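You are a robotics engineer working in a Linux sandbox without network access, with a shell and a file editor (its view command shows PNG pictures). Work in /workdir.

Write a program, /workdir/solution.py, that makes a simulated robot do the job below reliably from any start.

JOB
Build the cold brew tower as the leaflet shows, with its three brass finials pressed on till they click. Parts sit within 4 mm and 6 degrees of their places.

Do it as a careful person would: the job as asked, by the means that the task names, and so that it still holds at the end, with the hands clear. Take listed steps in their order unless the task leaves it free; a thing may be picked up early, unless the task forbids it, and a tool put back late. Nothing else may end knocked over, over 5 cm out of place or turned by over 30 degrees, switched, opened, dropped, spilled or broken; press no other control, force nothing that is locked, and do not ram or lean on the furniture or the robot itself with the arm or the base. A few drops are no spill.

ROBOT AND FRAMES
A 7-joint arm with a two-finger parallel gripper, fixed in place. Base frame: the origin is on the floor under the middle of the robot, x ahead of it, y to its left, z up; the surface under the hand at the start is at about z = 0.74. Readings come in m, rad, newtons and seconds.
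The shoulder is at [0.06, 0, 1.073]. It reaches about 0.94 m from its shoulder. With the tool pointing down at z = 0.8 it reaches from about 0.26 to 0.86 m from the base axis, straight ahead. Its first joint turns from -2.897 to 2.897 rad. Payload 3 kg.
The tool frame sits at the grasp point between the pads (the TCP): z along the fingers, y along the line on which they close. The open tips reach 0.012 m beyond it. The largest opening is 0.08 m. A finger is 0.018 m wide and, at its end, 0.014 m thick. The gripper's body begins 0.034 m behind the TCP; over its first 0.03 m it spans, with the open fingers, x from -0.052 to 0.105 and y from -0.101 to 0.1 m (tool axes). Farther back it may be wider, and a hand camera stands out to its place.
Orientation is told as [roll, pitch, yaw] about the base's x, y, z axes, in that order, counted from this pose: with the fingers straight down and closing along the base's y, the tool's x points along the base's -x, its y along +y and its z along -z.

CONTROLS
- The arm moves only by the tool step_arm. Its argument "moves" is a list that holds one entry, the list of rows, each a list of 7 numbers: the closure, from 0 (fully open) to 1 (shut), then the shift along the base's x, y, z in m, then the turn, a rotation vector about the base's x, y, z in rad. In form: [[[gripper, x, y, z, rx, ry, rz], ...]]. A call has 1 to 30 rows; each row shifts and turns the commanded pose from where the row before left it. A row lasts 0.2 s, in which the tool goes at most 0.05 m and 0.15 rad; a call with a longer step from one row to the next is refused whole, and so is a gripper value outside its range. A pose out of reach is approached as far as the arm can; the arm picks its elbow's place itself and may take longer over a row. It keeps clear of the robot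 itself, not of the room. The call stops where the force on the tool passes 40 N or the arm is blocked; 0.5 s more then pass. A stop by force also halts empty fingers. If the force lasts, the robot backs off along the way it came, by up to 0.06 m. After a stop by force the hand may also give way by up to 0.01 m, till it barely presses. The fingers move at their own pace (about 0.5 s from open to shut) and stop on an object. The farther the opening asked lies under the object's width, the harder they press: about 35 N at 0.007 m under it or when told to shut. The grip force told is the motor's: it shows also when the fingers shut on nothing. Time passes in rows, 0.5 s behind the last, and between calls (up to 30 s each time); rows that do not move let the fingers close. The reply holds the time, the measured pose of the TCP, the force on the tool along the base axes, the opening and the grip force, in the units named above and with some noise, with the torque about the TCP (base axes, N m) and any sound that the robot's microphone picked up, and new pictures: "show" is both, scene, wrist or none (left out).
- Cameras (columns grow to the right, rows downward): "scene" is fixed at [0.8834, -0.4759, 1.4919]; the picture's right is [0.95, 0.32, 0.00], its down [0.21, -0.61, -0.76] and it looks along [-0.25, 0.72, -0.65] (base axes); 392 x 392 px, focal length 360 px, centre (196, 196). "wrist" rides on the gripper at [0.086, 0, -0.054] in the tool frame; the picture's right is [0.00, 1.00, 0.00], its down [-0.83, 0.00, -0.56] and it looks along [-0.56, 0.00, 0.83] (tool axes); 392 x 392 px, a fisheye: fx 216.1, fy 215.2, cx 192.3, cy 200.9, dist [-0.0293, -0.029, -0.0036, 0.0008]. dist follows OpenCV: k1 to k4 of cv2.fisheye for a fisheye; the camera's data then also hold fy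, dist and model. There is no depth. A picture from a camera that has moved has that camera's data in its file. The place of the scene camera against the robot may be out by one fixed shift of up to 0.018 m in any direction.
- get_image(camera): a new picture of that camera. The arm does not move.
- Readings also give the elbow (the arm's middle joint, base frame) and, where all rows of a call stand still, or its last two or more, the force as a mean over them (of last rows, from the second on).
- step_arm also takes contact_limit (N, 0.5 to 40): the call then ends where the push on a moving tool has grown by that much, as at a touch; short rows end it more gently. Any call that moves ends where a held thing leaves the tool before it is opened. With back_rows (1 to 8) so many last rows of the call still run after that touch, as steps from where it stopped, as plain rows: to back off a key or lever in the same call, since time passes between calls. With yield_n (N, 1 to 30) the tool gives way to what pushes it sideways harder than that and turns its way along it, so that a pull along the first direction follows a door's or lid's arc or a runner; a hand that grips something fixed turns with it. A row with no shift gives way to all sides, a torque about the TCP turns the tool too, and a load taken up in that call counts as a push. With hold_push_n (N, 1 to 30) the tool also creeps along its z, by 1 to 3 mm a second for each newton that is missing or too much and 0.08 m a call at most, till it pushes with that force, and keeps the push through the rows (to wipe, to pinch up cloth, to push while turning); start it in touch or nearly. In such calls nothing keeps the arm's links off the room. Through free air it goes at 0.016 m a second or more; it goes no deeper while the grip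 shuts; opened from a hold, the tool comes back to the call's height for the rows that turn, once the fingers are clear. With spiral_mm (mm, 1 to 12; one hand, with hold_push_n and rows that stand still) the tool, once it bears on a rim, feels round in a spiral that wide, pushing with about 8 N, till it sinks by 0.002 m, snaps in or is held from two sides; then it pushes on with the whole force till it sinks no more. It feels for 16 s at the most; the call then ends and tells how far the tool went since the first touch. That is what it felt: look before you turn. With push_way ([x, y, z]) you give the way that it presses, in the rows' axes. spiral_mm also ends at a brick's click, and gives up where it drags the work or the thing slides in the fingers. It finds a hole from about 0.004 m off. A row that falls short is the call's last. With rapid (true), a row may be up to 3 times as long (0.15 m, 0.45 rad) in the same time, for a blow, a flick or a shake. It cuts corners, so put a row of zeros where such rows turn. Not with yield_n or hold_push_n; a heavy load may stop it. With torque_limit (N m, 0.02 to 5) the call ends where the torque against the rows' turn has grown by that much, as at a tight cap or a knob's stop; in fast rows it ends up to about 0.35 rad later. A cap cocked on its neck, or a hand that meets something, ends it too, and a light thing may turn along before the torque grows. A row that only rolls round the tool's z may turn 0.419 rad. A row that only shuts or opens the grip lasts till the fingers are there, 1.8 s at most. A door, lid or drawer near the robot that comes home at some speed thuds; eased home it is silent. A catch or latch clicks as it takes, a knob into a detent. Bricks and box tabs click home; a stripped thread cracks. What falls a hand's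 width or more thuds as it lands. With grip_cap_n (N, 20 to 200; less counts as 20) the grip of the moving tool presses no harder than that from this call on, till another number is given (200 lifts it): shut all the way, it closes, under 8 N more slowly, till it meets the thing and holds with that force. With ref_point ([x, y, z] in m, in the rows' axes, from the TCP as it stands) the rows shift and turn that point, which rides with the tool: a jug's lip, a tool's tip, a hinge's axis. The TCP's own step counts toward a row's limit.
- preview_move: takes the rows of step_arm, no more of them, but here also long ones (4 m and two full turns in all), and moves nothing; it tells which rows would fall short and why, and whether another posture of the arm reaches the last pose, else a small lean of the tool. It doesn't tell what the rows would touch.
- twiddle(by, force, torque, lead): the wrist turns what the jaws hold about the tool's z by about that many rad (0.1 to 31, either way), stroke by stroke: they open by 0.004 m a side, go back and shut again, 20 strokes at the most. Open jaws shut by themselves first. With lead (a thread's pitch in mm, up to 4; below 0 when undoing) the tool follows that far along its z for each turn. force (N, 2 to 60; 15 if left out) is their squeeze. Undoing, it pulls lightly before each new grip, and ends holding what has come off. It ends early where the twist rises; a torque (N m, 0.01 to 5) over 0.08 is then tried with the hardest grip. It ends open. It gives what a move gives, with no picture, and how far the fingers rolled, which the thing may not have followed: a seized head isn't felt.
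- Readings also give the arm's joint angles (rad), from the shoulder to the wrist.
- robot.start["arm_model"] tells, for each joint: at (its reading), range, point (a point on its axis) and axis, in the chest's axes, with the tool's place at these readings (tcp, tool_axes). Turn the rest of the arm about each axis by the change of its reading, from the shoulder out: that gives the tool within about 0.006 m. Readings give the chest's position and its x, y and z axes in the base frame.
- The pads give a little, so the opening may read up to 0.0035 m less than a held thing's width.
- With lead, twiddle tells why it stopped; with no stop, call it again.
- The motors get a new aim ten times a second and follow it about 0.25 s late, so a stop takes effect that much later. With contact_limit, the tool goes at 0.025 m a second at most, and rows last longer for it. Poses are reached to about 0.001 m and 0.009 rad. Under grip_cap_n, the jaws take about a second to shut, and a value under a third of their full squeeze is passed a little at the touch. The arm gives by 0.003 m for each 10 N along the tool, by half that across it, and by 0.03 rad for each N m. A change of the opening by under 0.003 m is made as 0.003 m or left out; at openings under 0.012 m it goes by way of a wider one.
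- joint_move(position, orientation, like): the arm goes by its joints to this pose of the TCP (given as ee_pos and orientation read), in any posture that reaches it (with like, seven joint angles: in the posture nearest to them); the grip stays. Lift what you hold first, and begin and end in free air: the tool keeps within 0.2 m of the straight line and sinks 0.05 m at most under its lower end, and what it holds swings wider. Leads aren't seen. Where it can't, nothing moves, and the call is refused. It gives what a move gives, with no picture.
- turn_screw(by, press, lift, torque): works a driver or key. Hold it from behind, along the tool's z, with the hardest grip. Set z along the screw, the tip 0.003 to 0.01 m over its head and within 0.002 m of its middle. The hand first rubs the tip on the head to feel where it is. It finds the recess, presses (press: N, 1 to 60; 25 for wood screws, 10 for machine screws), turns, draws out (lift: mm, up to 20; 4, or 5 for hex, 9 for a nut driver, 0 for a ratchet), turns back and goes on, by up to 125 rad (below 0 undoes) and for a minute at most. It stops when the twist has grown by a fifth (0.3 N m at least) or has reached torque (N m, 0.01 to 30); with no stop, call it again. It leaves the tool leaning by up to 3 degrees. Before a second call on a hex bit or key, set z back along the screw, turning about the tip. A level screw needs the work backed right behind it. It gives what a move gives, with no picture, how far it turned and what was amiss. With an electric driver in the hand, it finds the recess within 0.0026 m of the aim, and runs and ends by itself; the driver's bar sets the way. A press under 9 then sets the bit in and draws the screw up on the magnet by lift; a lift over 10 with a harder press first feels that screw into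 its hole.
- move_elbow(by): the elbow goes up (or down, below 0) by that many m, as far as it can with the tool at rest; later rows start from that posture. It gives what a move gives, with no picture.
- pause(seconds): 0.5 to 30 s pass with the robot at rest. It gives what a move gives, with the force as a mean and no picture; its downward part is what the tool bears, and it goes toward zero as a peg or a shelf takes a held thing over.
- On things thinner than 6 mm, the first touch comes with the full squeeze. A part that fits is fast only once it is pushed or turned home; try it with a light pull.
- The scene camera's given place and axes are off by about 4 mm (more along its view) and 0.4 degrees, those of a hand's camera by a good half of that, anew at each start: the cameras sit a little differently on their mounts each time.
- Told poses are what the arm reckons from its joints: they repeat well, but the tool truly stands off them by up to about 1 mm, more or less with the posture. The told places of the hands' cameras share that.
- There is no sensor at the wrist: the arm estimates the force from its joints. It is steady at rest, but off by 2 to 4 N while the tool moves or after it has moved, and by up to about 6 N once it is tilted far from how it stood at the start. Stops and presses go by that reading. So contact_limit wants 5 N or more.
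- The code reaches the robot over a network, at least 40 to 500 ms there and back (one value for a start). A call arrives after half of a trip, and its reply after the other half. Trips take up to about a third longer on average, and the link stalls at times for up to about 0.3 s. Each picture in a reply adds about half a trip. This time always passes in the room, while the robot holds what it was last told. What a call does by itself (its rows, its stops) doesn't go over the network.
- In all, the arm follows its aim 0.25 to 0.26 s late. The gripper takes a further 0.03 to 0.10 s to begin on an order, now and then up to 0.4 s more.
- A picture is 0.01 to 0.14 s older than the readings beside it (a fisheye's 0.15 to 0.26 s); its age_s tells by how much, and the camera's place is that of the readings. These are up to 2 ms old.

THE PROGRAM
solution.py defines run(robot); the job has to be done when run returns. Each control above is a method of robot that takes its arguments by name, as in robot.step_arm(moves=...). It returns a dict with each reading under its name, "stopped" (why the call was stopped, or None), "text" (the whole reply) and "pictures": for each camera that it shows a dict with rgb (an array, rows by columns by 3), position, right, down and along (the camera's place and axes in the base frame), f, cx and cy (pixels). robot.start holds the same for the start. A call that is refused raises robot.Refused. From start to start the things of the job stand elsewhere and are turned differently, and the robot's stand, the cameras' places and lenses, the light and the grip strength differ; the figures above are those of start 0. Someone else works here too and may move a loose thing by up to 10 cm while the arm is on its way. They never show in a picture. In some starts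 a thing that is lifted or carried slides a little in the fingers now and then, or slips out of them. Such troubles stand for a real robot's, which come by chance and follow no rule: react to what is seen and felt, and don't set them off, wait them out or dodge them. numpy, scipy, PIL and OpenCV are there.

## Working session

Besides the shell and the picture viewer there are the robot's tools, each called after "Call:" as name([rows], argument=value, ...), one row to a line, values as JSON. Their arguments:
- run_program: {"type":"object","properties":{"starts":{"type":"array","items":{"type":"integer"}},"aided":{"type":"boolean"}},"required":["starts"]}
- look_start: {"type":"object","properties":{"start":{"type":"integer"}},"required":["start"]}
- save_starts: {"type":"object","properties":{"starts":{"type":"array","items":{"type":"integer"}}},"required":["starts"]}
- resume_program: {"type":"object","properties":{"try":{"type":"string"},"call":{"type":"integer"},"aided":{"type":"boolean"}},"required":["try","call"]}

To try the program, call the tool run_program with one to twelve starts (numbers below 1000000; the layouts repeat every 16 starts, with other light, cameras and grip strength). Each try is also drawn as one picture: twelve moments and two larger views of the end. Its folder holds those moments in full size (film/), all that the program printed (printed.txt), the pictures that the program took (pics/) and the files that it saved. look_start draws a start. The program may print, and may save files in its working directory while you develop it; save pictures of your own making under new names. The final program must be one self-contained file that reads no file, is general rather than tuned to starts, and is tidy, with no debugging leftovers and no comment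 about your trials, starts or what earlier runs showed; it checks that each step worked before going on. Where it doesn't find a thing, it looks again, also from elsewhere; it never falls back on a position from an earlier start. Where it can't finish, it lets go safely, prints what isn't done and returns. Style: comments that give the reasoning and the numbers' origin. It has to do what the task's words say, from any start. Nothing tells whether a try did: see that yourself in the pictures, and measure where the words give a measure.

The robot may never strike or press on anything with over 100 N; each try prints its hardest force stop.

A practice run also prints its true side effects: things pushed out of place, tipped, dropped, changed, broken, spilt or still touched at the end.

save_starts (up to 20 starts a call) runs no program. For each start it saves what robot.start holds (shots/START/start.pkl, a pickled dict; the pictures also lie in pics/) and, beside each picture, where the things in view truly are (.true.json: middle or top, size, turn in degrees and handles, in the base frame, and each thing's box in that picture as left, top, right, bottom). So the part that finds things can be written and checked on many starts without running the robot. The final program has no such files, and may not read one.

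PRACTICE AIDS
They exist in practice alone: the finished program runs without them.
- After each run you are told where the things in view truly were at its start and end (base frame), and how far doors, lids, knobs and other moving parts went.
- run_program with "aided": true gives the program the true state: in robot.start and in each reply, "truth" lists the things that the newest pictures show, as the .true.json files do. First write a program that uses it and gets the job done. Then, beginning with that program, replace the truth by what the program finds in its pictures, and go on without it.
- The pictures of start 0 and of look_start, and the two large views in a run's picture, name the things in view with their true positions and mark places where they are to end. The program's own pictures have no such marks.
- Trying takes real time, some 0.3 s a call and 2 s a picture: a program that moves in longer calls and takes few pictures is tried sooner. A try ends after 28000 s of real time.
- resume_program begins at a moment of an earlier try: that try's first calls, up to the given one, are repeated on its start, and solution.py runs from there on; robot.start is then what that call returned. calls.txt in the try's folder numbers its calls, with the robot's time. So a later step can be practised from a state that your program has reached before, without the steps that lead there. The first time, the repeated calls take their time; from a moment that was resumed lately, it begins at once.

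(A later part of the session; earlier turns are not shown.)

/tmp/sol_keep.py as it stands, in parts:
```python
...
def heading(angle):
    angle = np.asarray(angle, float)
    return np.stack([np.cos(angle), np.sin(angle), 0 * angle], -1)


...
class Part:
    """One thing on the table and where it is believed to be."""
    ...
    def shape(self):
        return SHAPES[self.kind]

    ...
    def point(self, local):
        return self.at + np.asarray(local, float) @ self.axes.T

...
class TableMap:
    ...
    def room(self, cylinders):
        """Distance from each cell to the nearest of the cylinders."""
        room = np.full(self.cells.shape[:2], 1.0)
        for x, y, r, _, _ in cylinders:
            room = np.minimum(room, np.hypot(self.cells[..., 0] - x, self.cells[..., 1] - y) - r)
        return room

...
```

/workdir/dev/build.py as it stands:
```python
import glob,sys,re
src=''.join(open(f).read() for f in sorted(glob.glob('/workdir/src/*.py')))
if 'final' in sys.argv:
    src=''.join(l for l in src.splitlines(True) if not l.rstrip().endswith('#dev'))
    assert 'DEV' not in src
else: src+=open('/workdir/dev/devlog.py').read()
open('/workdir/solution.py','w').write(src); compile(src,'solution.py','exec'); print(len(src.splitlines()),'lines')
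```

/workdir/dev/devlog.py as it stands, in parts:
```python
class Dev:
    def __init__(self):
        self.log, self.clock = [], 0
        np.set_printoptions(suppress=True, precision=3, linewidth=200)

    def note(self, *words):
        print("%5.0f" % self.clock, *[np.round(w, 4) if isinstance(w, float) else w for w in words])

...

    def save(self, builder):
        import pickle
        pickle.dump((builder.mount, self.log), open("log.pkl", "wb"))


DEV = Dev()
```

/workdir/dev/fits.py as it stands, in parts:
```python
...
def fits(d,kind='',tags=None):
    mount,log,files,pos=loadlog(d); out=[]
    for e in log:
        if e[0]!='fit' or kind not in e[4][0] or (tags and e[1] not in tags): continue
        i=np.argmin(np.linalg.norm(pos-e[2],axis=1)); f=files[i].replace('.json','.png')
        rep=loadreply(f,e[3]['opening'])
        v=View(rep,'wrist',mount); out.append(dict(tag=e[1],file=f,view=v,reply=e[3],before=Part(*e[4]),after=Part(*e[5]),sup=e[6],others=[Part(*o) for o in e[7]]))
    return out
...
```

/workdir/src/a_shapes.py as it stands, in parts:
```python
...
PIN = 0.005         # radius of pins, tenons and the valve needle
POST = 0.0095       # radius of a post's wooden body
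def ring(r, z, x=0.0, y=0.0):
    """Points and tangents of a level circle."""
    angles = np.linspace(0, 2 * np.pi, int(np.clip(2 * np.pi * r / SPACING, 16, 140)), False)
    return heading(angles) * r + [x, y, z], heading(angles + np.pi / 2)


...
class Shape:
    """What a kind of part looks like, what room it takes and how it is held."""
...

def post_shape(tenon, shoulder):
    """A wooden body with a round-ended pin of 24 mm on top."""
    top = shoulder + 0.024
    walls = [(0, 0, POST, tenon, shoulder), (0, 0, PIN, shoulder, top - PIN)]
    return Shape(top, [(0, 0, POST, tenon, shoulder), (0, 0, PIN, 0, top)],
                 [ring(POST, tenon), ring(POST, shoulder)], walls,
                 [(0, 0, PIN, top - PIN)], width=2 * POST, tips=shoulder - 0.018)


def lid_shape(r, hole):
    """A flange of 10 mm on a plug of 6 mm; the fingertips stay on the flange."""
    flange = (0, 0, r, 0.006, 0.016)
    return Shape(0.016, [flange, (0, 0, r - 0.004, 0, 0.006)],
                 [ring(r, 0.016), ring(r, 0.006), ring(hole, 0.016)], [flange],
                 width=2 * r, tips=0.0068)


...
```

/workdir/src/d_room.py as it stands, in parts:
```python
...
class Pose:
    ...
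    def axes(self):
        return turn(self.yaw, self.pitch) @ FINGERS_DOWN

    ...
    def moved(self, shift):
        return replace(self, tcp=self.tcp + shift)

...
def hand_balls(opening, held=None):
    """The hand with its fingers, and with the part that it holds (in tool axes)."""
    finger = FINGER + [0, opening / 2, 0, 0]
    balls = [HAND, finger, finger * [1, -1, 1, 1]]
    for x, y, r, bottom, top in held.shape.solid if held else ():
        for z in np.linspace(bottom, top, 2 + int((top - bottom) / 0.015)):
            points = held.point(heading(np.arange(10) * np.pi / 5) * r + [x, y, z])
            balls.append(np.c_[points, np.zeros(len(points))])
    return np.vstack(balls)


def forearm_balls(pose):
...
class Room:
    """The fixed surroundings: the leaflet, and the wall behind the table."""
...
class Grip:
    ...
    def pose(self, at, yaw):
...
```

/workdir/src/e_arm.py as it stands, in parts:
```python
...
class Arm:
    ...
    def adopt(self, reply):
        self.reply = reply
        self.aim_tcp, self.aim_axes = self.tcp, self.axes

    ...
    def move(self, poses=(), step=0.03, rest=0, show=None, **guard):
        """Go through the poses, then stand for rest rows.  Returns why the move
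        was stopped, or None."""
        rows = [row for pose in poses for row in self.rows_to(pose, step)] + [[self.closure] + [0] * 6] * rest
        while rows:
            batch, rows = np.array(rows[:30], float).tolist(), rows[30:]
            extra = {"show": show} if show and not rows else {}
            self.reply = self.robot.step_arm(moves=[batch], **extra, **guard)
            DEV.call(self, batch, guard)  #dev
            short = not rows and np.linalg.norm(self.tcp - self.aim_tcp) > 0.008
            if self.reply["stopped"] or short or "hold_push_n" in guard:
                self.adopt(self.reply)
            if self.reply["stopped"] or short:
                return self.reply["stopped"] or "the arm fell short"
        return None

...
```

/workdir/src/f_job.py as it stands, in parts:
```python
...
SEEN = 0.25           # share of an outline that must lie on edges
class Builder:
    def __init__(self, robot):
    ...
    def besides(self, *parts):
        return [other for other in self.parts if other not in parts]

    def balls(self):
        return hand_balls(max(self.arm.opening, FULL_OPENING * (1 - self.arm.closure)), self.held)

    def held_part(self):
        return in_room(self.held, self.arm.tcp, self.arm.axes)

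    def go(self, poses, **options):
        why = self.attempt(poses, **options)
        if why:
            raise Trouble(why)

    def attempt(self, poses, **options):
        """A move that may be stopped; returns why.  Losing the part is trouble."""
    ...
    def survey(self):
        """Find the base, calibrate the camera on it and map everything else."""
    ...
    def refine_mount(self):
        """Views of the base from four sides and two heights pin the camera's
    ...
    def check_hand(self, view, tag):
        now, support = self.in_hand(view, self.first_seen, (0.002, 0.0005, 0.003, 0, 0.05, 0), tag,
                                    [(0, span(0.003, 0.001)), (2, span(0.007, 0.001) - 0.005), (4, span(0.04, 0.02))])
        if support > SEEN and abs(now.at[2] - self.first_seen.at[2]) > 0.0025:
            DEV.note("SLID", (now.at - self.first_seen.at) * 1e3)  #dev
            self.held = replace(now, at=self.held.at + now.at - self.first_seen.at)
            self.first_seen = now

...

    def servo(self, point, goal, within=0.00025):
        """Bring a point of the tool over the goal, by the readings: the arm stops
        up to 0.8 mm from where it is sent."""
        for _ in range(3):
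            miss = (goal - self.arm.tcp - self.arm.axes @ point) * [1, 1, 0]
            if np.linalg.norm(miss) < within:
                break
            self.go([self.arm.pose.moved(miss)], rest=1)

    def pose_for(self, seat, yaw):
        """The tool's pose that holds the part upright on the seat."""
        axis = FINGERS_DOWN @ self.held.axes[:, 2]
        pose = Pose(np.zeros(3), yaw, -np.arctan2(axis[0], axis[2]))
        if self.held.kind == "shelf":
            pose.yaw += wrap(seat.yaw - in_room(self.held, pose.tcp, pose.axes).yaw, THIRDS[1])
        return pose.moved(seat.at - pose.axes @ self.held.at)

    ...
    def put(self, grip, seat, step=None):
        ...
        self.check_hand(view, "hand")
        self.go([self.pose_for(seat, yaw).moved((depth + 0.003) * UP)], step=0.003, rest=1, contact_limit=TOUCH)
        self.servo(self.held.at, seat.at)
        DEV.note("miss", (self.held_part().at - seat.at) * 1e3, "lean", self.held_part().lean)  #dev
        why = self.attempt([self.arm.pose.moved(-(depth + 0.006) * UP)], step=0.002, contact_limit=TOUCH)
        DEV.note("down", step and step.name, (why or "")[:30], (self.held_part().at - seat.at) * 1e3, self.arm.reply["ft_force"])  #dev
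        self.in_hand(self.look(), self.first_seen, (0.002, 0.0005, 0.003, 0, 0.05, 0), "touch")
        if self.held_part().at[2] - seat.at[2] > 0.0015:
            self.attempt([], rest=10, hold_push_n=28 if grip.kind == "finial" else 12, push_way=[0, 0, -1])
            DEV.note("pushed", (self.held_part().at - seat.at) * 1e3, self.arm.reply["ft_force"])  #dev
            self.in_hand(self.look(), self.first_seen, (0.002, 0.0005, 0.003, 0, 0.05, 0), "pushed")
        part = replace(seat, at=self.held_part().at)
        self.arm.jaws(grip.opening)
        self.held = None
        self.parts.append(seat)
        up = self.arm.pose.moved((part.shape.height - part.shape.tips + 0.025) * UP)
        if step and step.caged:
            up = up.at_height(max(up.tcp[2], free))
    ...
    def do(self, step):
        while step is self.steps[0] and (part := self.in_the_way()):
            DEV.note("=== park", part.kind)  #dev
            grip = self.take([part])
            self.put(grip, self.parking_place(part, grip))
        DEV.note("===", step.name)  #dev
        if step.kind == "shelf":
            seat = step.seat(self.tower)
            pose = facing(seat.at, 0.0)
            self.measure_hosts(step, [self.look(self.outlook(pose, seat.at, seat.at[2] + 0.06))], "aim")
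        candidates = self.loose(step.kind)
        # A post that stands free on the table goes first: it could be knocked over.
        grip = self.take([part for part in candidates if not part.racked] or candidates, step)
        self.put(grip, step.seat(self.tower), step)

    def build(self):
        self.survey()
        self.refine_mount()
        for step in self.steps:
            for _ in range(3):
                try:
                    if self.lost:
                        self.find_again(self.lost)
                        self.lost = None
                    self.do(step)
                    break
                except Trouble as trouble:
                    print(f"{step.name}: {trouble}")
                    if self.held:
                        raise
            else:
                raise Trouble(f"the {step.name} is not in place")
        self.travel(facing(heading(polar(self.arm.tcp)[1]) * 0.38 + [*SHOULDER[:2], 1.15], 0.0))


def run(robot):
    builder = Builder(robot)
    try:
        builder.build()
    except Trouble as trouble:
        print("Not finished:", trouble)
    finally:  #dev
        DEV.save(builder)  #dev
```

```bash
cd /workdir
python3 - <<'EOF'
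import re
p='src/d_room.py'; s=open(p).read()
old=s[s.index("    for x, y, r, bottom, top in held.shape.solid if held else ():"):s.index("    return np.vstack(balls)")]
new='''    for x, y, r, bottom, top in held.shape.solid if held else ():
        # Rings up the side, and more under the bottom, where a pin could strike.
        rings = [(r, z) for z in np.linspace(bottom, top, 2 + int((top - bottom) / 0.015))]
        for radius, z in rings + [(radius, bottom) for radius in np.arange(r - 0.009, 0, -0.009)]:
            points = held.point(heading(np.linspace(0, 2 * np.pi, 6 + int(radius / 0.002), False)) * radius + [x, y, z])
            balls.append(np.c_[points, np.zeros(len(points))])
'''
s=s.replace(old,new); open(p,'w').write(s)
p='src/f_job.py'; s=open(p).read()
old=s[s.index("    def servo("):s.index("    def pose_for(")]
new='''    def servo(self, point, goal, within=0.00035):
        """Bring a point of the tool over the goal, by the readings.  The joints
        stick through steps under 1 mm, so each try backs off by 2 mm first."""
        for _ in range(6):
            miss = (goal - self.arm.tcp - self.arm.axes @ point) * [1, 1, 0]
            size = np.linalg.norm(miss)
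            DEV.trace(size)  #dev
            if size < within:
                break
            aim = self.arm.pose.moved(miss * (1.0 if size > 0.0012 else 0.6))
            self.go([self.arm.pose.moved(-0.0015 * miss / size)] * 2 * bool(size < 0.0012) + [aim])

'''
s=s.replace(old,new)
s=s.replace('''        self.survey()
        self.refine_mount()
        for step in self.steps:
''','''        if not DEV.restore(self):  #dev
          self.survey(); self.refine_mount()  #dev
        #final self.survey()
        #final self.refine_mount()
        for step in self.steps:
            if step.name in self.tower: continue  #dev
            if DEV.checkpoint(self, step.name): return  #dev
''')
s=s.replace("    builder = Builder(robot)\n","    robot = DEV.wrap(robot)  #dev\n    builder = Builder(robot)\n")
s=s.replace('''            self.attempt([], rest=10, hold_push_n=28 if grip.kind == "finial" else 12, push_way=[0, 0, -1])
''','''            self.attempt([], rest=10, hold_push_n=28 if grip.kind == "finial" else 8, push_way=[0, 0, -1])
''')
open(p,'w').write(s)
p='dev/devlog.py'; s=open(p).read()
s=s.replace('''    def save(self, builder):
        import pickle
''','''    def trace(self, size):
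        self.sizes.append(round(size * 1e3, 1))

    def wrap(self, robot):
        dev = self
        self.__init__()

        class Counting:
            def __getattr__(_, name):
                thing = getattr(robot, name)
                if not callable(thing):
                    return thing

                def call(**k):
                    reply = thing(**k)
                    dev.calls += 1
                    return reply
                return call
        return Counting()

    def checkpoint(self, b, name):
        import pickle
        pack = lambda p: (p.kind, p.at.copy(), p.axes.copy(), p.built)
        index = lambda p: [i for i, q in enumerate(b.parts) if q is p][0]
        self.states[name] = dict(calls=self.calls, mount=b.mount, parts=[pack(p) for p in b.parts],
                                 tower={k: index(p) for k, p in b.tower.items()}, parked=[index(p) for p in b.parked if p in b.parts],
                                 arm=(b.arm.closure, b.arm.aim_tcp, b.arm.aim_axes))
        self.states["room"] = (b.room.cells[0, 0], b.room.inland.astype(np.float16), b.room.leaflet and pack(b.room.leaflet))
        pickle.dump(self.states, open("states.pkl", "wb"))
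        self.note("=== %s (call %d)" % (name, self.calls))
        return name == STOP_AT

    def restore(self, b):
        import pickle
        if not RESUME:
            return False
        self.states = pickle.load(open("/workdir/runs/%s/states.pkl" % RESUME[0], "rb"))
        s = self.states[RESUME[1]]
        self.calls, b.mount, b.parts = s["calls"], s["mount"], [Part(*p) for p in s["parts"]]
        b.tower, b.parked = {k: b.parts[i] for k, i in s["tower"].items()}, [b.parts[i] for i in s["parked"]]
        b.arm.closure, b.arm.aim_tcp, b.arm.aim_axes = s["arm"]
        corner, inland, leaflet = self.states["room"]
        b.room = Room.__new__(Room)
        x, y = np.meshgrid(*[np.arange(len(inland)) * CELL] * 2)
        b.room.cells, b.room.inland, b.room.leaflet = np.stack([x, y, 0 * x], -1) + corner, inland.astype(np.float32), leaflet and Part(*leaflet)
        return True

    def save(self, builder):
        import pickle
''').replace("self.log, self.clock = [], 0","self.log, self.clock, self.calls, self.states, self.sizes = [], 0, 0, {}, []")
s=s.replace('''        print("%5.0f" % self.clock,''','''        if self.sizes:
            words, self.sizes = words + ("servo", *self.sizes), []
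        print("%5.0f" % self.clock,''')
open(p,'w').write(s)
open('dev/build.py','w').write('''"""build.py [final] | [resume RUN "step name"] [stop "step name"]"""
import glob,sys,re,pickle
a=sys.argv
src=''.join(open(f).read() for f in sorted(glob.glob('/workdir/src/*.py')))
if 'final' in a:
    src=''.join(l.replace('#final ','') for l in src.splitlines(True) if not l.rstrip().endswith('#dev'))
    assert 'DEV' not in src
else:
    res=tuple(a[a.index('resume')+1:][:2]) if 'resume' in a else None
    src+=open('/workdir/dev/devlog.py').read()+'RESUME, STOP_AT = %r, %r\\n'%(res,a[a.index('stop')+1] if 'stop' in a else None)
    if res: print('resume try',res[0],'call',pickle.load(open('/workdir/runs/%s/states.pkl'%res[0],'rb'))[res[1]]['calls'])
open('/workdir/solution.py','w').write(src); compile(src,'solution.py','exec'); print(len(src.splitlines()),'lines')
''')
p='src/f_job.py'; s=open(p).read()
s=s.replace('''        DEV.note("===", step.name)  #dev\n''',''); open(p,'w').write(s)
EOF
python3 dev/build.py
```

```text
1566 lines
```

Call:
run_program(starts=[24])

```text
start 24: the program crashed; ended at 369 s after 157 calls; force stops 0; side effects: none; picture: runs/018_start24/film.png
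truly, at the start (base frame, m): round tower base middle [0.656, 0.293, 0.753], turned 49.0 degrees; long walnut post middle [0.483, 0.6, 0.829], turned -27.0 degrees; short beech post middle [0.482, 0.544, 0.825], turned -27.0 degrees; long walnut post middle [0.527, 0.577, 0.829], turned -27.0 degrees; short beech post middle [0.527, 0.522, 0.825], turned -27.0 degrees; long walnut post middle [0.572, 0.555, 0.829], turned -27.0 degrees; short beech post middle [0.571, 0.499, 0.825], turned -27.0 degrees; three-armed shelf middle [0.381, 0.314, 0.746], turned -14.0 degrees; three-armed shelf middle [0.171, 0.446, 0.746], turned 65.0 degrees; cork coaster middle [0.596, 0.136, 0.748], turned -61.0 degrees; straight glass carafe middle [0.673, 0.071, 0.776], turned -69.0 degrees; white drip lid middle [0.712, 0.0, 0.748], turned 43.0 degrees; short grounds glass middle [0.781, -0.099, 0.768], turned 18.0 degrees; stemmed steel filter middle [0.59, 0.008, 0.78], turned 93.0 degrees; red shower lid middle [0.638, -0.081, 0.748], turned -32.0 degrees; tall water glass middle [0.778, 0.171, 0.777], turned -79.0 degrees
truly, at the end (base frame, m): round tower base middle [0.656, 0.293, 0.753], turned 49.0 degrees; long walnut post middle [0.643, 0.227, 0.831], turned -59.0 degrees; short beech post middle [0.482, 0.544, 0.825], turned -27.0 degrees; long walnut post middle [0.605, 0.338, 0.831], turned -7.0 degrees; short beech post middle [0.527, 0.522, 0.825], turned -27.0 degrees; long walnut post middle [0.721, 0.315, 0.831], turned -9.0 degrees; short beech post middle [0.571, 0.499, 0.825], turned -27.0 degrees; three-armed shelf middle [0.381, 0.314, 0.746], turned -14.0 degrees; three-armed shelf middle [0.171, 0.446, 0.746], turned 65.0 degrees; cork coaster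 middle [0.657, 0.294, 0.77], turned -47.0 degrees; straight glass carafe middle [0.658, 0.294, 0.81], turned -57.0 degrees; white drip lid middle [0.659, 0.294, 0.848], turned 82.0 degrees; short grounds glass middle [0.781, -0.099, 0.768], turned 18.0 degrees; stemmed steel filter middle [0.59, 0.008, 0.78], turned 93.0 degrees; red shower lid middle [0.638, -0.081, 0.748], turned -32.0 degrees; tall water glass middle [0.778, 0.171, 0.777], turned -79.0 degrees
   hand   carafe        sup 0.61 d [-1.2 -0.3  0.7] [ 0. 10.  0.]
  317 miss [ 0.091 -0.088  1.922] lean 0.0028 servo 1.6 0.4 0.4 0.6 0.1
  319 down carafe stopped in row 6: the force on [ 0.091  0.212 -2.178] [-1.0, 0.0, 2.6]
  320   touch  carafe        sup 0.63 d [-0.8 -0.3  0.5] [0. 4. 0.]
  326   placed carafe        sup 0.66 d [-0.7 -0.4 -0.4] [2. 3. 0.]
  326 === white lid (call 136)
  326 plan white lid r 0.65 twist -0.35 pitch 0.00
  331   locate white lid     sup 0.99 d [-0.6  1.  -0.4] [0. 0. 0.]
  338 gripped white lid 0.0489 29.8 servo 0.1
  338 held at [ 3.964  0.262 20.307]
  338   ref    white lid     sup 0.71 d [0.5 0.7 0. ] [-0. -8.  0.]
  340 seat twist -0.13 [ 0.31  0.79 -0.34  1.75  0.38  0.67  0.12]
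  346   hand0  white lid     sup 0.75 d [ 0.5 -0.4 -0.1] [ 0. -2. -0.]
  346   aim    carafe        sup 0.76 d [2.5 0.8 0. ] [0. 0. 0.]
  354   hover  carafe        sup 0.63 d [-2.5 -0.8  0.1] [0. 0. 0.] servo 0.6 0.5 0.2
  354   hand   white lid     sup 0.79 d [ 1.2 -0.6 -0.4] [ -0. -13.   0.]
  358 miss [-0.065  0.157  8.725] lean 0.0036 servo 0.8 0.4 0.2
  360 down white lid  [ 0.135 -0.443 -2.575] [-1.7, -0.5, 3.2]
  361   touch  white lid     sup 0.69 d [ 0.9 -0.4 -0.2] [  0. -10.  -0.]
  366   placed white lid     sup 0.86 d [ 0.1 -0.2 -2.4] [ 1. -5. -0.]
  366 === lower shelf (call 156)
Traceback (most recent call last):
  File "solution.py", line 1477, in run
    builder.build()
    ~~~~~~~~~~~~~^^
  File "solution.py", line 1462, in build
    self.do(step)
    ~~~~~~~^^^^^^
  File "solution.py", line 1443, in do
    self.measure_hosts(step, [self.look(self.outlook(pose, seat.at, seat.at[2] + 0.06))], "aim")
    ~~~~~~~~~~~~~~~~~~^^^^^^^^^^^^^^^^^^^^^^^^^^^^^^^^^^^^^^^^^^^^^^^^^^^^^^^^^^^^^^^^^^^^^^^^^^
  File "solution.py", line 1373, in measure_hosts
    others = self.besides(host) + [self.held_part()] * (self.held is not None and tag != "aim0")
                                   ~~~~~~~~~~~~~~^^
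  File "solution.py", line 1006, in held_part
    return in_room(self.held, self.arm.tcp, self.arm.axes)
  File "solution.py", line 858, in in_room
    return replace(held, at=tcp + axes @ held.at, axes=axes @ held.axes)
                                         ^^^^^^^
AttributeError: 'NoneType' object has no attribute 'at'
```

```bash
cd /workdir && sed -n '/=== walnut post 3/,/=== white lid/p' runs/018_start24/printed.txt; python3 dev/fits.py runs/018_start24 carafe "" 200
```

```text
  178 === walnut post 3 (call 59)
  178 plan walnut post r 0.73 twist 0.00 pitch 0.00
  183   locate walnut post   sup 0.67 d [ 0.4  1.8 -0.1] [0. 0. 0.]
  197 gripped walnut post 0.0181 29.8 servo 1.0 0.8 0.9 0.6 0.7 0.5
  197 held at [  0.44   -0.517 133.8  ]
  197   ref    walnut post   sup 0.72 d [ 0.1 -0.5 -0. ] [-0.  4.  0.]
  199 seat twist 0.00 [ 1.01  0.73 -0.07  1.34  0.06  1.07 -0.03]
  208   hand0  walnut post   sup 0.73 d [-0.1  0.5  1.9] [-0.  9. -0.]
  208   aim    base          sup 0.79 d [ 0.1  0.2 -0. ] [0. 0. 0.]
  211   hover  base          sup 0.66 d [-0.  -0.2  0. ] [0. 0. 1.]
  211   hand   walnut post   sup 0.44 d [-2.8  0.4  2.8] [ 0. 24.  0.]
  211 SLID [ 2.781  0.445 -2.782]
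  217 miss [-0.164  0.049 20.241] lean 0.0059 servo 0.6 0.7 0.7 0.2
  218 down walnut post 3 stopped in row 4: the force on [ 0.092 -0.048 19.741] [-0.1, 1.7, 1.5]
  219   touch  walnut post   sup 0.52 d [-1.3  0.2 -0.3] [-0.  9. -0.]
  222 pushed [0.639 0.793 3.941] [-1.2, 0.4, 8.4]
  223   pushed walnut post   sup 0.48 d [-2.5 -0.  -0.3] [-0. 18.  0.]
  229   placed walnut post   sup 0.43 d [ 0.9 -0.5 -0.1] [ -3. -12.   0.]
  229 === coaster (call 86)
  229 plan coaster r 0.55 twist -0.17 pitch 0.00
  232   locate coaster       sup 0.96 d [ 1.4 -0.6 -0.1] [0. 0. 0.]
  242 gripped coaster 0.0571 29.8 servo 0.6 1.1 0.4
  242 held at [ 3.883  0.371 14.793]
  242   ref    coaster       sup 0.51 d [ 0.2  0.3 -0. ] [ 0.  0. -0.]
  243 seat twist -0.13 [ 0.51  0.57 -0.24  2.15  0.3   0.44 -0.04]
  249   hand0  coaster       sup 0.63 d [ 0.8 -0.1 -0.6] [ 0. -9.  0.]
  249   aim    base          sup 0.77 d [-0.2 -0.2 -0.2] [ 0. -0. -0.]
  262   hover  base          sup 0.75 d [0.3 0.6 0.2] [-0. -0.  0.] servo 0.6 0.7 0.8 0.7 0.1
  262   hand   coaster       sup 0.64 d [ 0.8 -0.2  0.1] [  0. -17.  -0.]
  264 miss [-0.149  0.276  2.588] lean 0.0042 servo 0.3
  266 down coaster stopped in row 4: the force on [0.032 1.191 2.099] [-2.1, 1.1, 0.9]
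  266   touch  coaster       sup 0.72 d [-0.4 -0.4  0.4] [-0. -7.  0.]
  269 pushed [0.884 0.878 1.988] [-3.1, 2.5, 8.8]
  270   pushed coaster       sup 0.75 d [ 0.  -0.2  0.1] [-0. -9.  0.]
  278   placed coaster       sup 0.91 d [ 0.9 -0.  -0.5] [6. 0. 0.]
  278 === carafe (call 110)
  278 plan carafe r 0.62 twist 0.00 pitch 0.00
  282   locate carafe        sup 0.73 d [0.4 0.1 0.3] [0. 0. 0.]
  293 gripped carafe 0.0491 29.6 servo 1.2 0.7 0.7 0.3
  293 held at [ 3.474 -0.42  58.406]
  293   ref    carafe        sup 0.68 d [0.3 0.1 0.5] [-0. -3.  0.]
  295 seat twist -0.13 [ 0.4   0.59 -0.3   1.93  0.28  0.67 -0.19]
  301   hand0  carafe        sup 0.77 d [-0.  -0.1  0.3] [ 0. -2.  0.]
  301   aim    coaster       sup 0.96 d [-0.   0.2 -0.3] [0. 0. 0.]
  311   hover  coaster       sup 0.55 d [-0.7  0.4 -0.3] [0. 0. 0.] servo 1.2 0.7 0.6 0.3
  311   hand   carafe        sup 0.61 d [-1.2 -0.3  0.7] [ 0. 10.  0.]
  317 miss [ 0.091 -0.088  1.922] lean 0.0028 servo 1.6 0.4 0.4 0.6 0.1
  319 down carafe stopped in row 6: the force on [ 0.091  0.212 -2.178] [-1.0, 0.0, 2.6]
  320   touch  carafe        sup 0.63 d [-0.8 -0.3  0.5] [0. 4. 0.]
  326   placed carafe        sup 0.66 d [-0.7 -0.4 -0.4] [2. 3. 0.]
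  326 === white lid (call 136)
8
```

View /tmp/f.png

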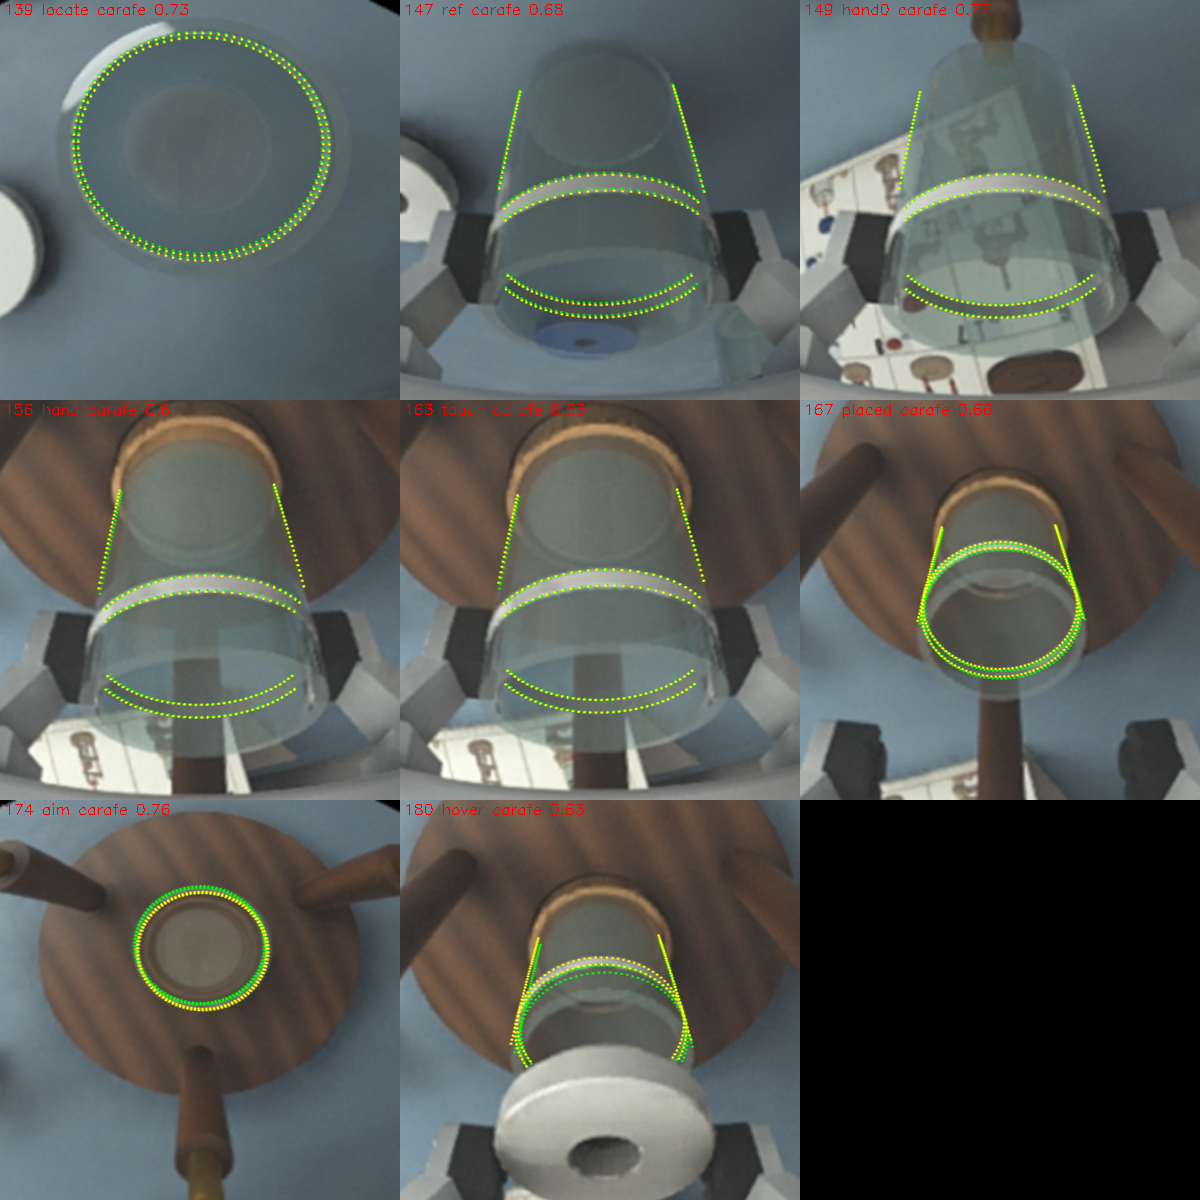

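```bash
cd /workdir && python3 dev/fits.py runs/018_start24 walnut "locate,ref,hand0,hand,placed" 240 9:
```

```text
6
```

View /tmp/f.png

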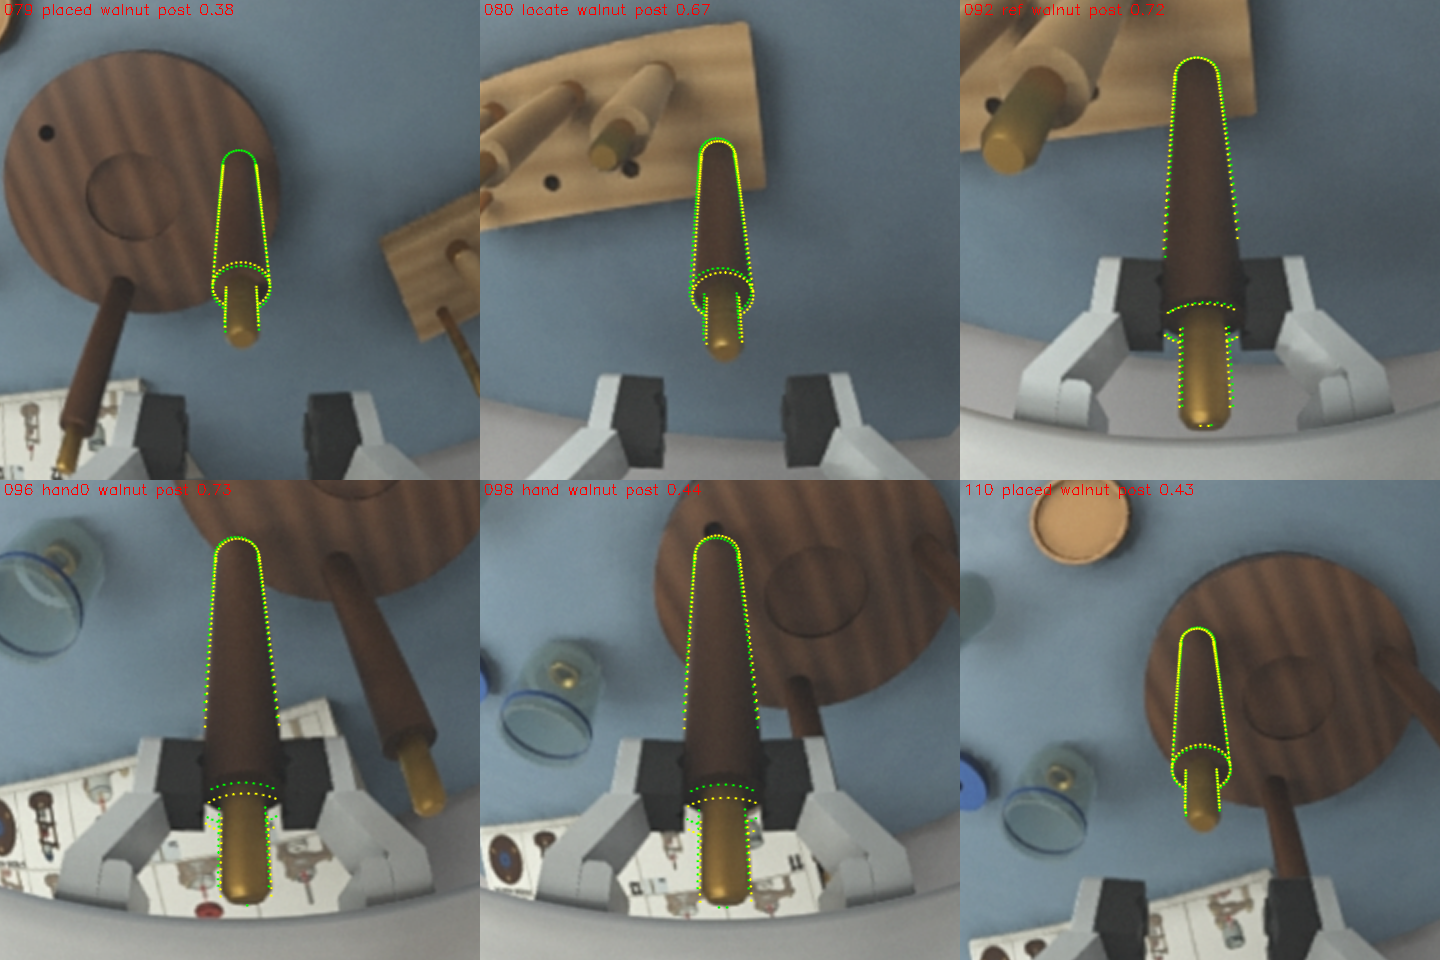

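```bash
cd /workdir && python3 - <<'EOF'
p='src/f_job.py'; s=open(p).read()
s=s.replace('''self.besides(host) + [self.held_part()] * (self.held is not None and tag != "aim0")''','''self.besides(host) + ([self.held_part()] if self.held else [])''')
s=s.replace("if support > SEEN and abs(now.at[2] - self.first_seen.at[2]) > 0.0025:","if support > SEEN and abs(now.at[2] - self.first_seen.at[2]) > 0.0045:")
open(p,'w').write(s)
p='src/e_arm.py'; s=open(p).read()
old=s[s.index("            short = not rows and"):s.index("            if self.reply[\"stopped\"] or short:\n")]
new='''            off = 0.0 if rows else np.linalg.norm(self.tcp - self.aim_tcp)
            askew = 0.0 if rows else np.linalg.norm(self.axes - self.aim_axes)
            short = off > 0.012 and "hold_push_n" not in guard
            if self.reply["stopped"] or off > 0.0013 or askew > 0.02:
                self.adopt(self.reply)
'''
s=s.replace(old,new); open(p,'w').write(s)
p='src/a_shapes.py'; s=open(p).read()
old=s[s.index("def post_shape"):s.index("def lid_shape")]
new='''def post_shape(tenon, shoulder):
    """A wooden body with a chamfered brass pin of 24 mm on top."""
    top = shoulder + 0.024
    walls = [(0, 0, POST, tenon, shoulder), (0, 0, PIN, shoulder, top - 0.003)]
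    return Shape(top, [(0, 0, POST, tenon, shoulder), (0, 0, PIN, 0, top - 0.003), (0, 0, 0.003, 0, top)],
                 [ring(POST, tenon), ring(POST, shoulder), ring(PIN, shoulder), ring(0.003, top)], walls,
                 width=2 * POST, tips=shoulder - 0.018)


'''
s=s.replace(old,new); open(p,'w').write(s)
EOF
python3 dev/build.py resume 018_start24 "lower shelf"
```

```text
resume try 018_start24 call 156
1568 lines
```

Call:
resume_program(try="018_start24", call=156)

```text
start 24: the program ran to its end; ended at 788 s after 192 calls; force stops 0; side effects: tower finial1 is still touched; picture: runs/019_start24/film.png
truly, at the start (base frame, m): round tower base middle [0.656, 0.293, 0.753], turned 49.0 degrees; long walnut post middle [0.483, 0.6, 0.829], turned -27.0 degrees; short beech post middle [0.482, 0.544, 0.825], turned -27.0 degrees; long walnut post middle [0.527, 0.577, 0.829], turned -27.0 degrees; short beech post middle [0.527, 0.522, 0.825], turned -27.0 degrees; long walnut post middle [0.572, 0.555, 0.829], turned -27.0 degrees; short beech post middle [0.571, 0.499, 0.825], turned -27.0 degrees; three-armed shelf middle [0.381, 0.314, 0.746], turned -14.0 degrees; three-armed shelf middle [0.171, 0.446, 0.746], turned 65.0 degrees; cork coaster middle [0.596, 0.136, 0.748], turned -61.0 degrees; straight glass carafe middle [0.673, 0.071, 0.776], turned -69.0 degrees; white drip lid middle [0.712, 0.0, 0.748], turned 43.0 degrees; short grounds glass middle [0.781, -0.099, 0.768], turned 18.0 degrees; stemmed steel filter middle [0.59, 0.008, 0.78], turned 93.0 degrees; red shower lid middle [0.638, -0.081, 0.748], turned -32.0 degrees; tall water glass middle [0.778, 0.171, 0.777], turned -79.0 degrees
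truly, at the end (base frame, m): round tower base middle [0.656, 0.293, 0.753], turned 49.0 degrees; long walnut post middle [0.643, 0.227, 0.831], turned -59.0 degrees; short beech post middle [0.643, 0.227, 0.959], turned -58.0 degrees; long walnut post middle [0.605, 0.338, 0.831], turned -6.0 degrees; short beech post middle [0.605, 0.338, 0.959], turned -14.0 degrees; long walnut post middle [0.721, 0.315, 0.831], turned -9.0 degrees; short beech post middle [0.72, 0.315, 0.959], turned -15.0 degrees; three-armed shelf middle [0.673, 0.299, 0.892], turned -71.0 degrees; three-armed shelf middle [0.643, 0.304, 1.004], turned 49.0 degrees; cork coaster middle [0.657, 0.294, 0.77], turned -47.0 degrees; straight glass carafe middle [0.658, 0.294, 0.81], turned -57.0 degrees; white drip lid middle [0.659, 0.294, 0.848], turned 82.0 degrees; short grounds glass middle [0.658, 0.295, 0.906], turned 52.0 degrees; stemmed steel filter middle [0.659, 0.295, 0.923], turned 118.0 degrees; red shower lid middle [0.658, 0.295, 0.936], turned 3.0 degrees; tall water glass middle [0.778, 0.171, 0.777], turned -79.0 degrees
 29.7 servo 0.7 0.2
  679 held at [52.773 -0.367 14.656]
  679   ref    shelf         sup 0.51 d [ 0.2 -0.4  0.5] [ 0.  1. -0.]
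  681 seat twist -0.12 [ 1.16  0.45  0.05  2.37 -0.05  0.32  0.66]
  691   hover  beech post    sup 0.00 d [-3.8 -1.9  0. ] [0. 0. 0.]
  691   hover  beech post    sup 0.87 d [0.1 0.1 0. ] [0. 0. 0.]
  691   hover  beech post    sup 0.91 d [ 0.5  0.5 -0. ] [0. 0. 0.]
  691   hand   shelf         sup 0.58 d [ 1.3  0.4 -5.6] [ -0. -87.  -0.]
  691 SLID [-1.273  0.387  5.571]
  696 miss [ 0.317  0.007 26.338] lean 0.0038 servo 0.4 0.9 0.4 0.3
  700 down upper shelf  [ 0.533 -0.342 -0.057] [-1.6, -1.1, 7.3]
  701   touch  shelf         sup 0.53 d [-0.4  0.6  0.1] [ 0. -1.  0.]
  706   placed shelf         sup 0.64 d [ 0.6 -0.4  0.4] [-2. -8. -1.]
  706 === finial 1 (call 313)
  706 plan finial r 0.44 twist 0.00 pitch 0.00
  713   locate finial        sup 0.82 d [0.1 1.6 0.1] [0. 0. 0.]
  723 gripped finial 0.0181 30.4 servo 0.5 0.6 0.6 0.2
  723 held at [ 0.179 -0.098 14.499]
  723   ref    finial        sup 0.51 d [1.  0.1 0.1] [-0. -0.  0.]
  725 seat twist 0.00 [ 0.55  0.33 -0.16  2.56  0.21  0.26 -0.15]
  733   hand0  finial        sup 0.91 d [ 0.6 -0.1 -0.1] [-0. -5. -0.]
  733   aim    beech post    sup 0.43 d [2.7 0.6 0. ] [0. 0. 0.]
  736   hover  beech post    sup 0.54 d [1.4 0.  0. ] [0. 0. 0.]
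  736   hand   finial        sup 0.90 d [0.4 0.2 0.2] [-0. -6. -0.]
  743 miss [ 0.23  -0.247 14.6  ] lean 0.0032 servo 0.4 0.4 0.5 0.8 0.3
  745 down finial 1 stopped in row 6: the force on [ 0.097 -0.046 10.1  ] [-0.4, -1.7, 0.9]
  746   touch  finial        sup 0.52 d [ 0.2 -0.1  0. ] [ 0. -1. -0.]
  748 pushed [ 1.46   0.678 -0.899] [-0.6, -1.5, 27.2]
  750   pushed finial        sup 0.00 d [0. 0. 0.] [0. 0. 0.]
finial 1: the arm fell short
  754 plan finial r 0.48 twist 0.00 pitch 0.00
  761   locate finial        sup 0.57 d [-0.1  0.3 -0.1] [0. 0. 0.]
  768 gripped finial 0.0187 29.8 servo 0.2
  768 held at [-0.126 -0.106 14.9  ]
  768   ref    finial        sup 0.55 d [1.3 0.3 0.1] [-0. -0. -0.]
  770 seat twist 0.00 [ 0.66  0.39 -0.13  2.44  0.16  0.33 -0.12]
  776   hand0  finial        sup 0.89 d [ 0.6 -0.2  0.2] [ 0. -4.  0.]
  776   aim    beech post    sup 0.00 d [-4.  -1.4  0. ] [0. 0. 0.]
  778 again base [0.566 0.369 0.74 ] 0.40938386
  780 again base [0.566 0.369 0.74 ] 0.40951094
  788 again base [0.568 0.369 0.74 ] 0.4056518
finial 1: the base is not near where it was
Not finished: the base is not near where it was
```

```bash
cd /workdir && grep -v "locate\|plan \|seat twist\|=== " runs/019_start24/printed.txt | sed -n '1,95p' | cut -c1-110
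```

```text
  369   aim    walnut post   sup 0.49 d [ 0.   0.3 -0. ] [0. 0. 0.]
  369   aim    walnut post   sup 0.60 d [ 0.  -0.7 -0.2] [0. 0. 0.]
  369   aim    walnut post   sup 0.80 d [-1.1  0.7 -0.1] [0. 0. 0.]
  383 gripped shelf 0.0294 30.0 servo 0.8 0.4
  383 held at [52.879  0.676 15.506]
  383   ref    shelf         sup 0.56 d [-0.   0.2  0.6] [ 0. -0.  0.]
  391   hover  walnut post   sup 0.00 d [-3.8 -1.9  0. ] [0. 0. 0.]
  391   hover  walnut post   sup 0.83 d [-0.  -0.4 -0. ] [0. 0. 0.]
  391   hover  walnut post   sup 0.88 d [-0.  -1.1  0. ] [0. 0. 0.]
  391   hand   shelf         sup 0.62 d [ 0.5  0.7 -0.1] [-0.  0.  0.]
  400 miss [ 0.454 -0.002 27.494] lean 0.0045 servo 1.5 0.5 0.4 0.9 0.5 0.6
  404 down lower shelf  [ 0.235 -0.041 -1.9  ] [0.0, 1.2, 3.1]
  405   touch  shelf         sup 0.54 d [ 0.6  0.7 -0.4] [-0. -3. -0.]
  409   placed shelf         sup 0.69 d [ 0.5  0.2 -1.7] [ 5. -4.  5.]
  426 gripped grounds glass 0.0538 29.0 servo 0.8 0.7 0.2
  426 held at [ 0.11  -0.444 45.901]
  426   ref    grounds glass sup 0.92 d [0.5 0.4 0.7] [-0. -5. -0.]
  436   hand0  grounds glass sup 0.89 d [-0.1 -0.3  0.1] [ 0.  3. -0.]
  436   aim    shelf         sup 0.51 d [-0.2 -0.  -1. ] [0. 0. 3.]
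  439   hover  shelf         sup 0.52 d [-0.4  0.3 -0.9] [0. 0. 2.]
  439   hand   grounds glass sup 0.83 d [-0.2  0.1  0.4] [ 0.  5. -0.]
  445 miss [-0.054  0.279 21.2  ] lean 0.001 servo 0.6 0.5 0.4 0.3
  448 down grounds glass  [ 0.346  0.479 -2.3  ] [-0.8, 1.5, -1.7]
  449   touch  grounds glass sup 0.89 d [-0.3 -0.3  0.3] [0. 6. 0.]
  454   placed grounds glass sup 0.70 d [ 0.7  0.4 -2.8] [ 1.  4. -0.]
  469 gripped filter 0.0073 29.4 servo 0.5 0.5 0.2
  469 held at [ 0.08  -0.068 71.5  ]
  469   ref    filter        sup 0.80 d [1.1 0.6 0.1] [-0. -7.  0.]
  477   hand0  filter        sup 0.71 d [ 0.9 -0.4  0.1] [ -0. -13.  -0.]
  477   aim    grounds glass sup 0.58 d [ 1.3  1.8 -0.2] [0. 0. 0.]
  481   hover  grounds glass sup 0.43 d [ 0.3 -1.6  0.1] [0. 0. 0.]
  481   hand   filter        sup 0.73 d [ 0.5 -0.4  0.5] [ -0. -16.  -0.]
  483 miss [ 0.054  0.043 56.7  ] lean 0.0 servo 0.1
  488 down filter stopped in row 23: the force o [ 0.254  0.743 17.2  ] [-2.2, -0.9, 1.0]
  489   touch  filter        sup 0.56 d [ 0.7 -0.2  0.1] [  0. -15.  -0.]
  492 pushed [ 0.948  0.997 17.101] [-2.6, -1.4, 7.2]
  493   pushed filter        sup 0.58 d [ 0.7 -0.3 -0. ] [  0. -14.   0.]
  498   placed filter        sup 0.23 d [ 1.5  1.4 18.1] [10. -8.  0.]
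  513 gripped red lid 0.0531 29.8 servo 0.1
  513 held at [-0.054 -0.11  20.   ]
  513   ref    red lid       sup 0.70 d [ 0.   0.5 -0.1] [ 0. -3. -0.]
  522   hand0  red lid       sup 0.78 d [ 1.7 -0.4 -0.8] [  0. -16.  -0.]
  522   aim    grounds glass sup 0.56 d [ 0.7 -0.4 -0.1] [0. 0. 0.]
  526   hover  grounds glass sup 0.47 d [-1.7 -1.6  0.2] [0. 0. 0.]
  526   hand   red lid       sup 0.79 d [ 1.4 -0.5 -0.7] [ -0. -13.   0.]
  531 miss [-0.316  0.049 54.9  ] lean 0.001 servo 0.7 0.4 0.9 0.3
  538 down red lid  [0.401 0.347 1.801] [-2.4, -1.5, 4.1]
  539   touch  red lid       sup 0.72 d [ 1.5 -0.3 -0.7] [  0. -21.   0.]
  542 pushed [0.719 0.601 1.602] [-2.9, -1.5, 6.9]
  543   pushed red lid       sup 0.71 d [ 1.6 -0.3 -0.7] [ -0. -36.  -0.]
  548   placed red lid       sup 0.72 d [-0.5 -1.4 -4.8] [ 8. -9.  0.]
  560 gripped beech post 0.0185 30.5 servo 0.9 0.3
  560 held at [-0.493 -0.417 92.398]
  560   ref    beech post    sup 0.49 d [-1.2 -0.2 -0.2] [ 0. -4.  0.]
  568   hand0  beech post    sup 0.72 d [-1.1  0.   2.5] [ 0. 12.  0.]
  568   aim    walnut post   sup 0.46 d [ 1.  -0.2  0. ] [0. 0. 0.]
  571   hover  walnut post   sup 0.42 d [-1.6 -0.5 -0. ] [0. 0. 0.]
  571   hand   beech post    sup 0.56 d [ 5.9 -0.2  3.6] [  0. -65.  -0.]
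  573 miss [-0.122  0.249 14.401] lean 0.001 servo 0.3
  575 down beech post 1  [ 0.278  0.549 -1.899] [-0.5, -1.5, 3.1]
  576   touch  beech post    sup 0.60 d [-0.4 -0.  -0.2] [-0.  4.  0.]
  582   placed beech post    sup 0.81 d [ 0.2 -0.2 -1.2] [-2. -3.  0.]
  595 gripped beech post 0.0185 29.7 servo 0.9 0.2
  595 held at [-0.37  -0.482 92.298]
  595   ref    beech post    sup 0.59 d [-0.9 -0.3 -0.1] [ 0. -5. -0.]
  602   hand0  beech post    sup 0.83 d [-1.4 -0.2  2.5] [-0. 12.  0.]
  602   aim    walnut post   sup 0.61 d [0.4 0.2 0. ] [0. 0. 0.]
  606   hover  walnut post   sup 0.28 d [-0.8 -1.2  0. ] [0. 0. 0.]
  606   hand   beech post    sup 0.61 d [ 5.7 -0.4  3.3] [  0. -59.  -0.]
  609 miss [-0.041 -0.131 14.502] lean 0.002 servo 0.9 0.1
  612 down beech post 2  [ 0.012  0.308 -1.898] [-2.4, -0.2, 0.8]
  612   touch  beech post    sup 0.62 d [ 0.3 -0.3 -0.5] [ 0. -2.  0.]
  618   placed beech post    sup 0.73 d [-0.  -0.4 -0.2] [-3. -4. -0.]
  631 gripped beech post 0.0183 30.2 servo 0.6 0.1
  631 held at [-0.346 -0.367 92.499]
  631   ref    beech post    sup 0.47 d [-0.5 -0.7 -0.2] [ 0. -3.  0.]
  642   hand0  beech post    sup 0.83 d [-0.8  1.   2.2] [ 0. 15.  0.]
  642   aim    walnut post   sup 0.55 d [-0.2  0.1  0. ] [0. 0. 0.]
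  646   hover  walnut post   sup 0.26 d [0.9 1.3 0. ] [0. 0. 0.]
  646   hand   beech post    sup 0.61 d [6.6 0.7 3.1] [  0. -62.   0.]
  649 miss [-0.012 -0.074 14.301] lean 0.0014 servo 1.0 0.1
  652 down beech post 3  [ 0.675 -0.041 -1.999] [0.0, -0.8, 2.8]
  653   touch  beech post    sup 0.66 d [-1.   0.7 -0.5] [ 0. 13. -0.]
  658   placed beech post    sup 0.73 d [ 0.3 -0.3 -0.3] [-3.  2.  0.]
  662   aim    beech post    sup 0.74 d [-1.2  0.1  0. ] [0. 0. 0.]
  662   aim    beech post    sup 0.81 d [-1.1  0.9  0.1] [0. 0. 0.]
  662   aim    beech post    sup 0.87 d [-0.8  0.2 -0.1] [0. 0. 0.]
  679 gripped shelf 0.0294 29.7 servo 0.7 0.2
  679 held at [52.773 -0.367 14.656]
  679   ref    shelf         sup 0.51 d [ 0.2 -0.4  0.5] [ 0.  1. -0.]
  691   hover  beech post    sup 0.00 d [-3.8 -1.9  0. ] [0. 0. 0.]
  691   hover  beech post    sup 0.87 d [0.1 0.1 0. ] [0. 0. 0.]
  691   hover  beech post    sup 0.91 d [ 0.5  0.5 -0. ] [0. 0. 0.]
  691   hand   shelf         sup 0.58 d [ 1.3  0.4 -5.6] [ -0. -87.  -0.]
  691 SLID [-1.273  0.387  5.571]
```

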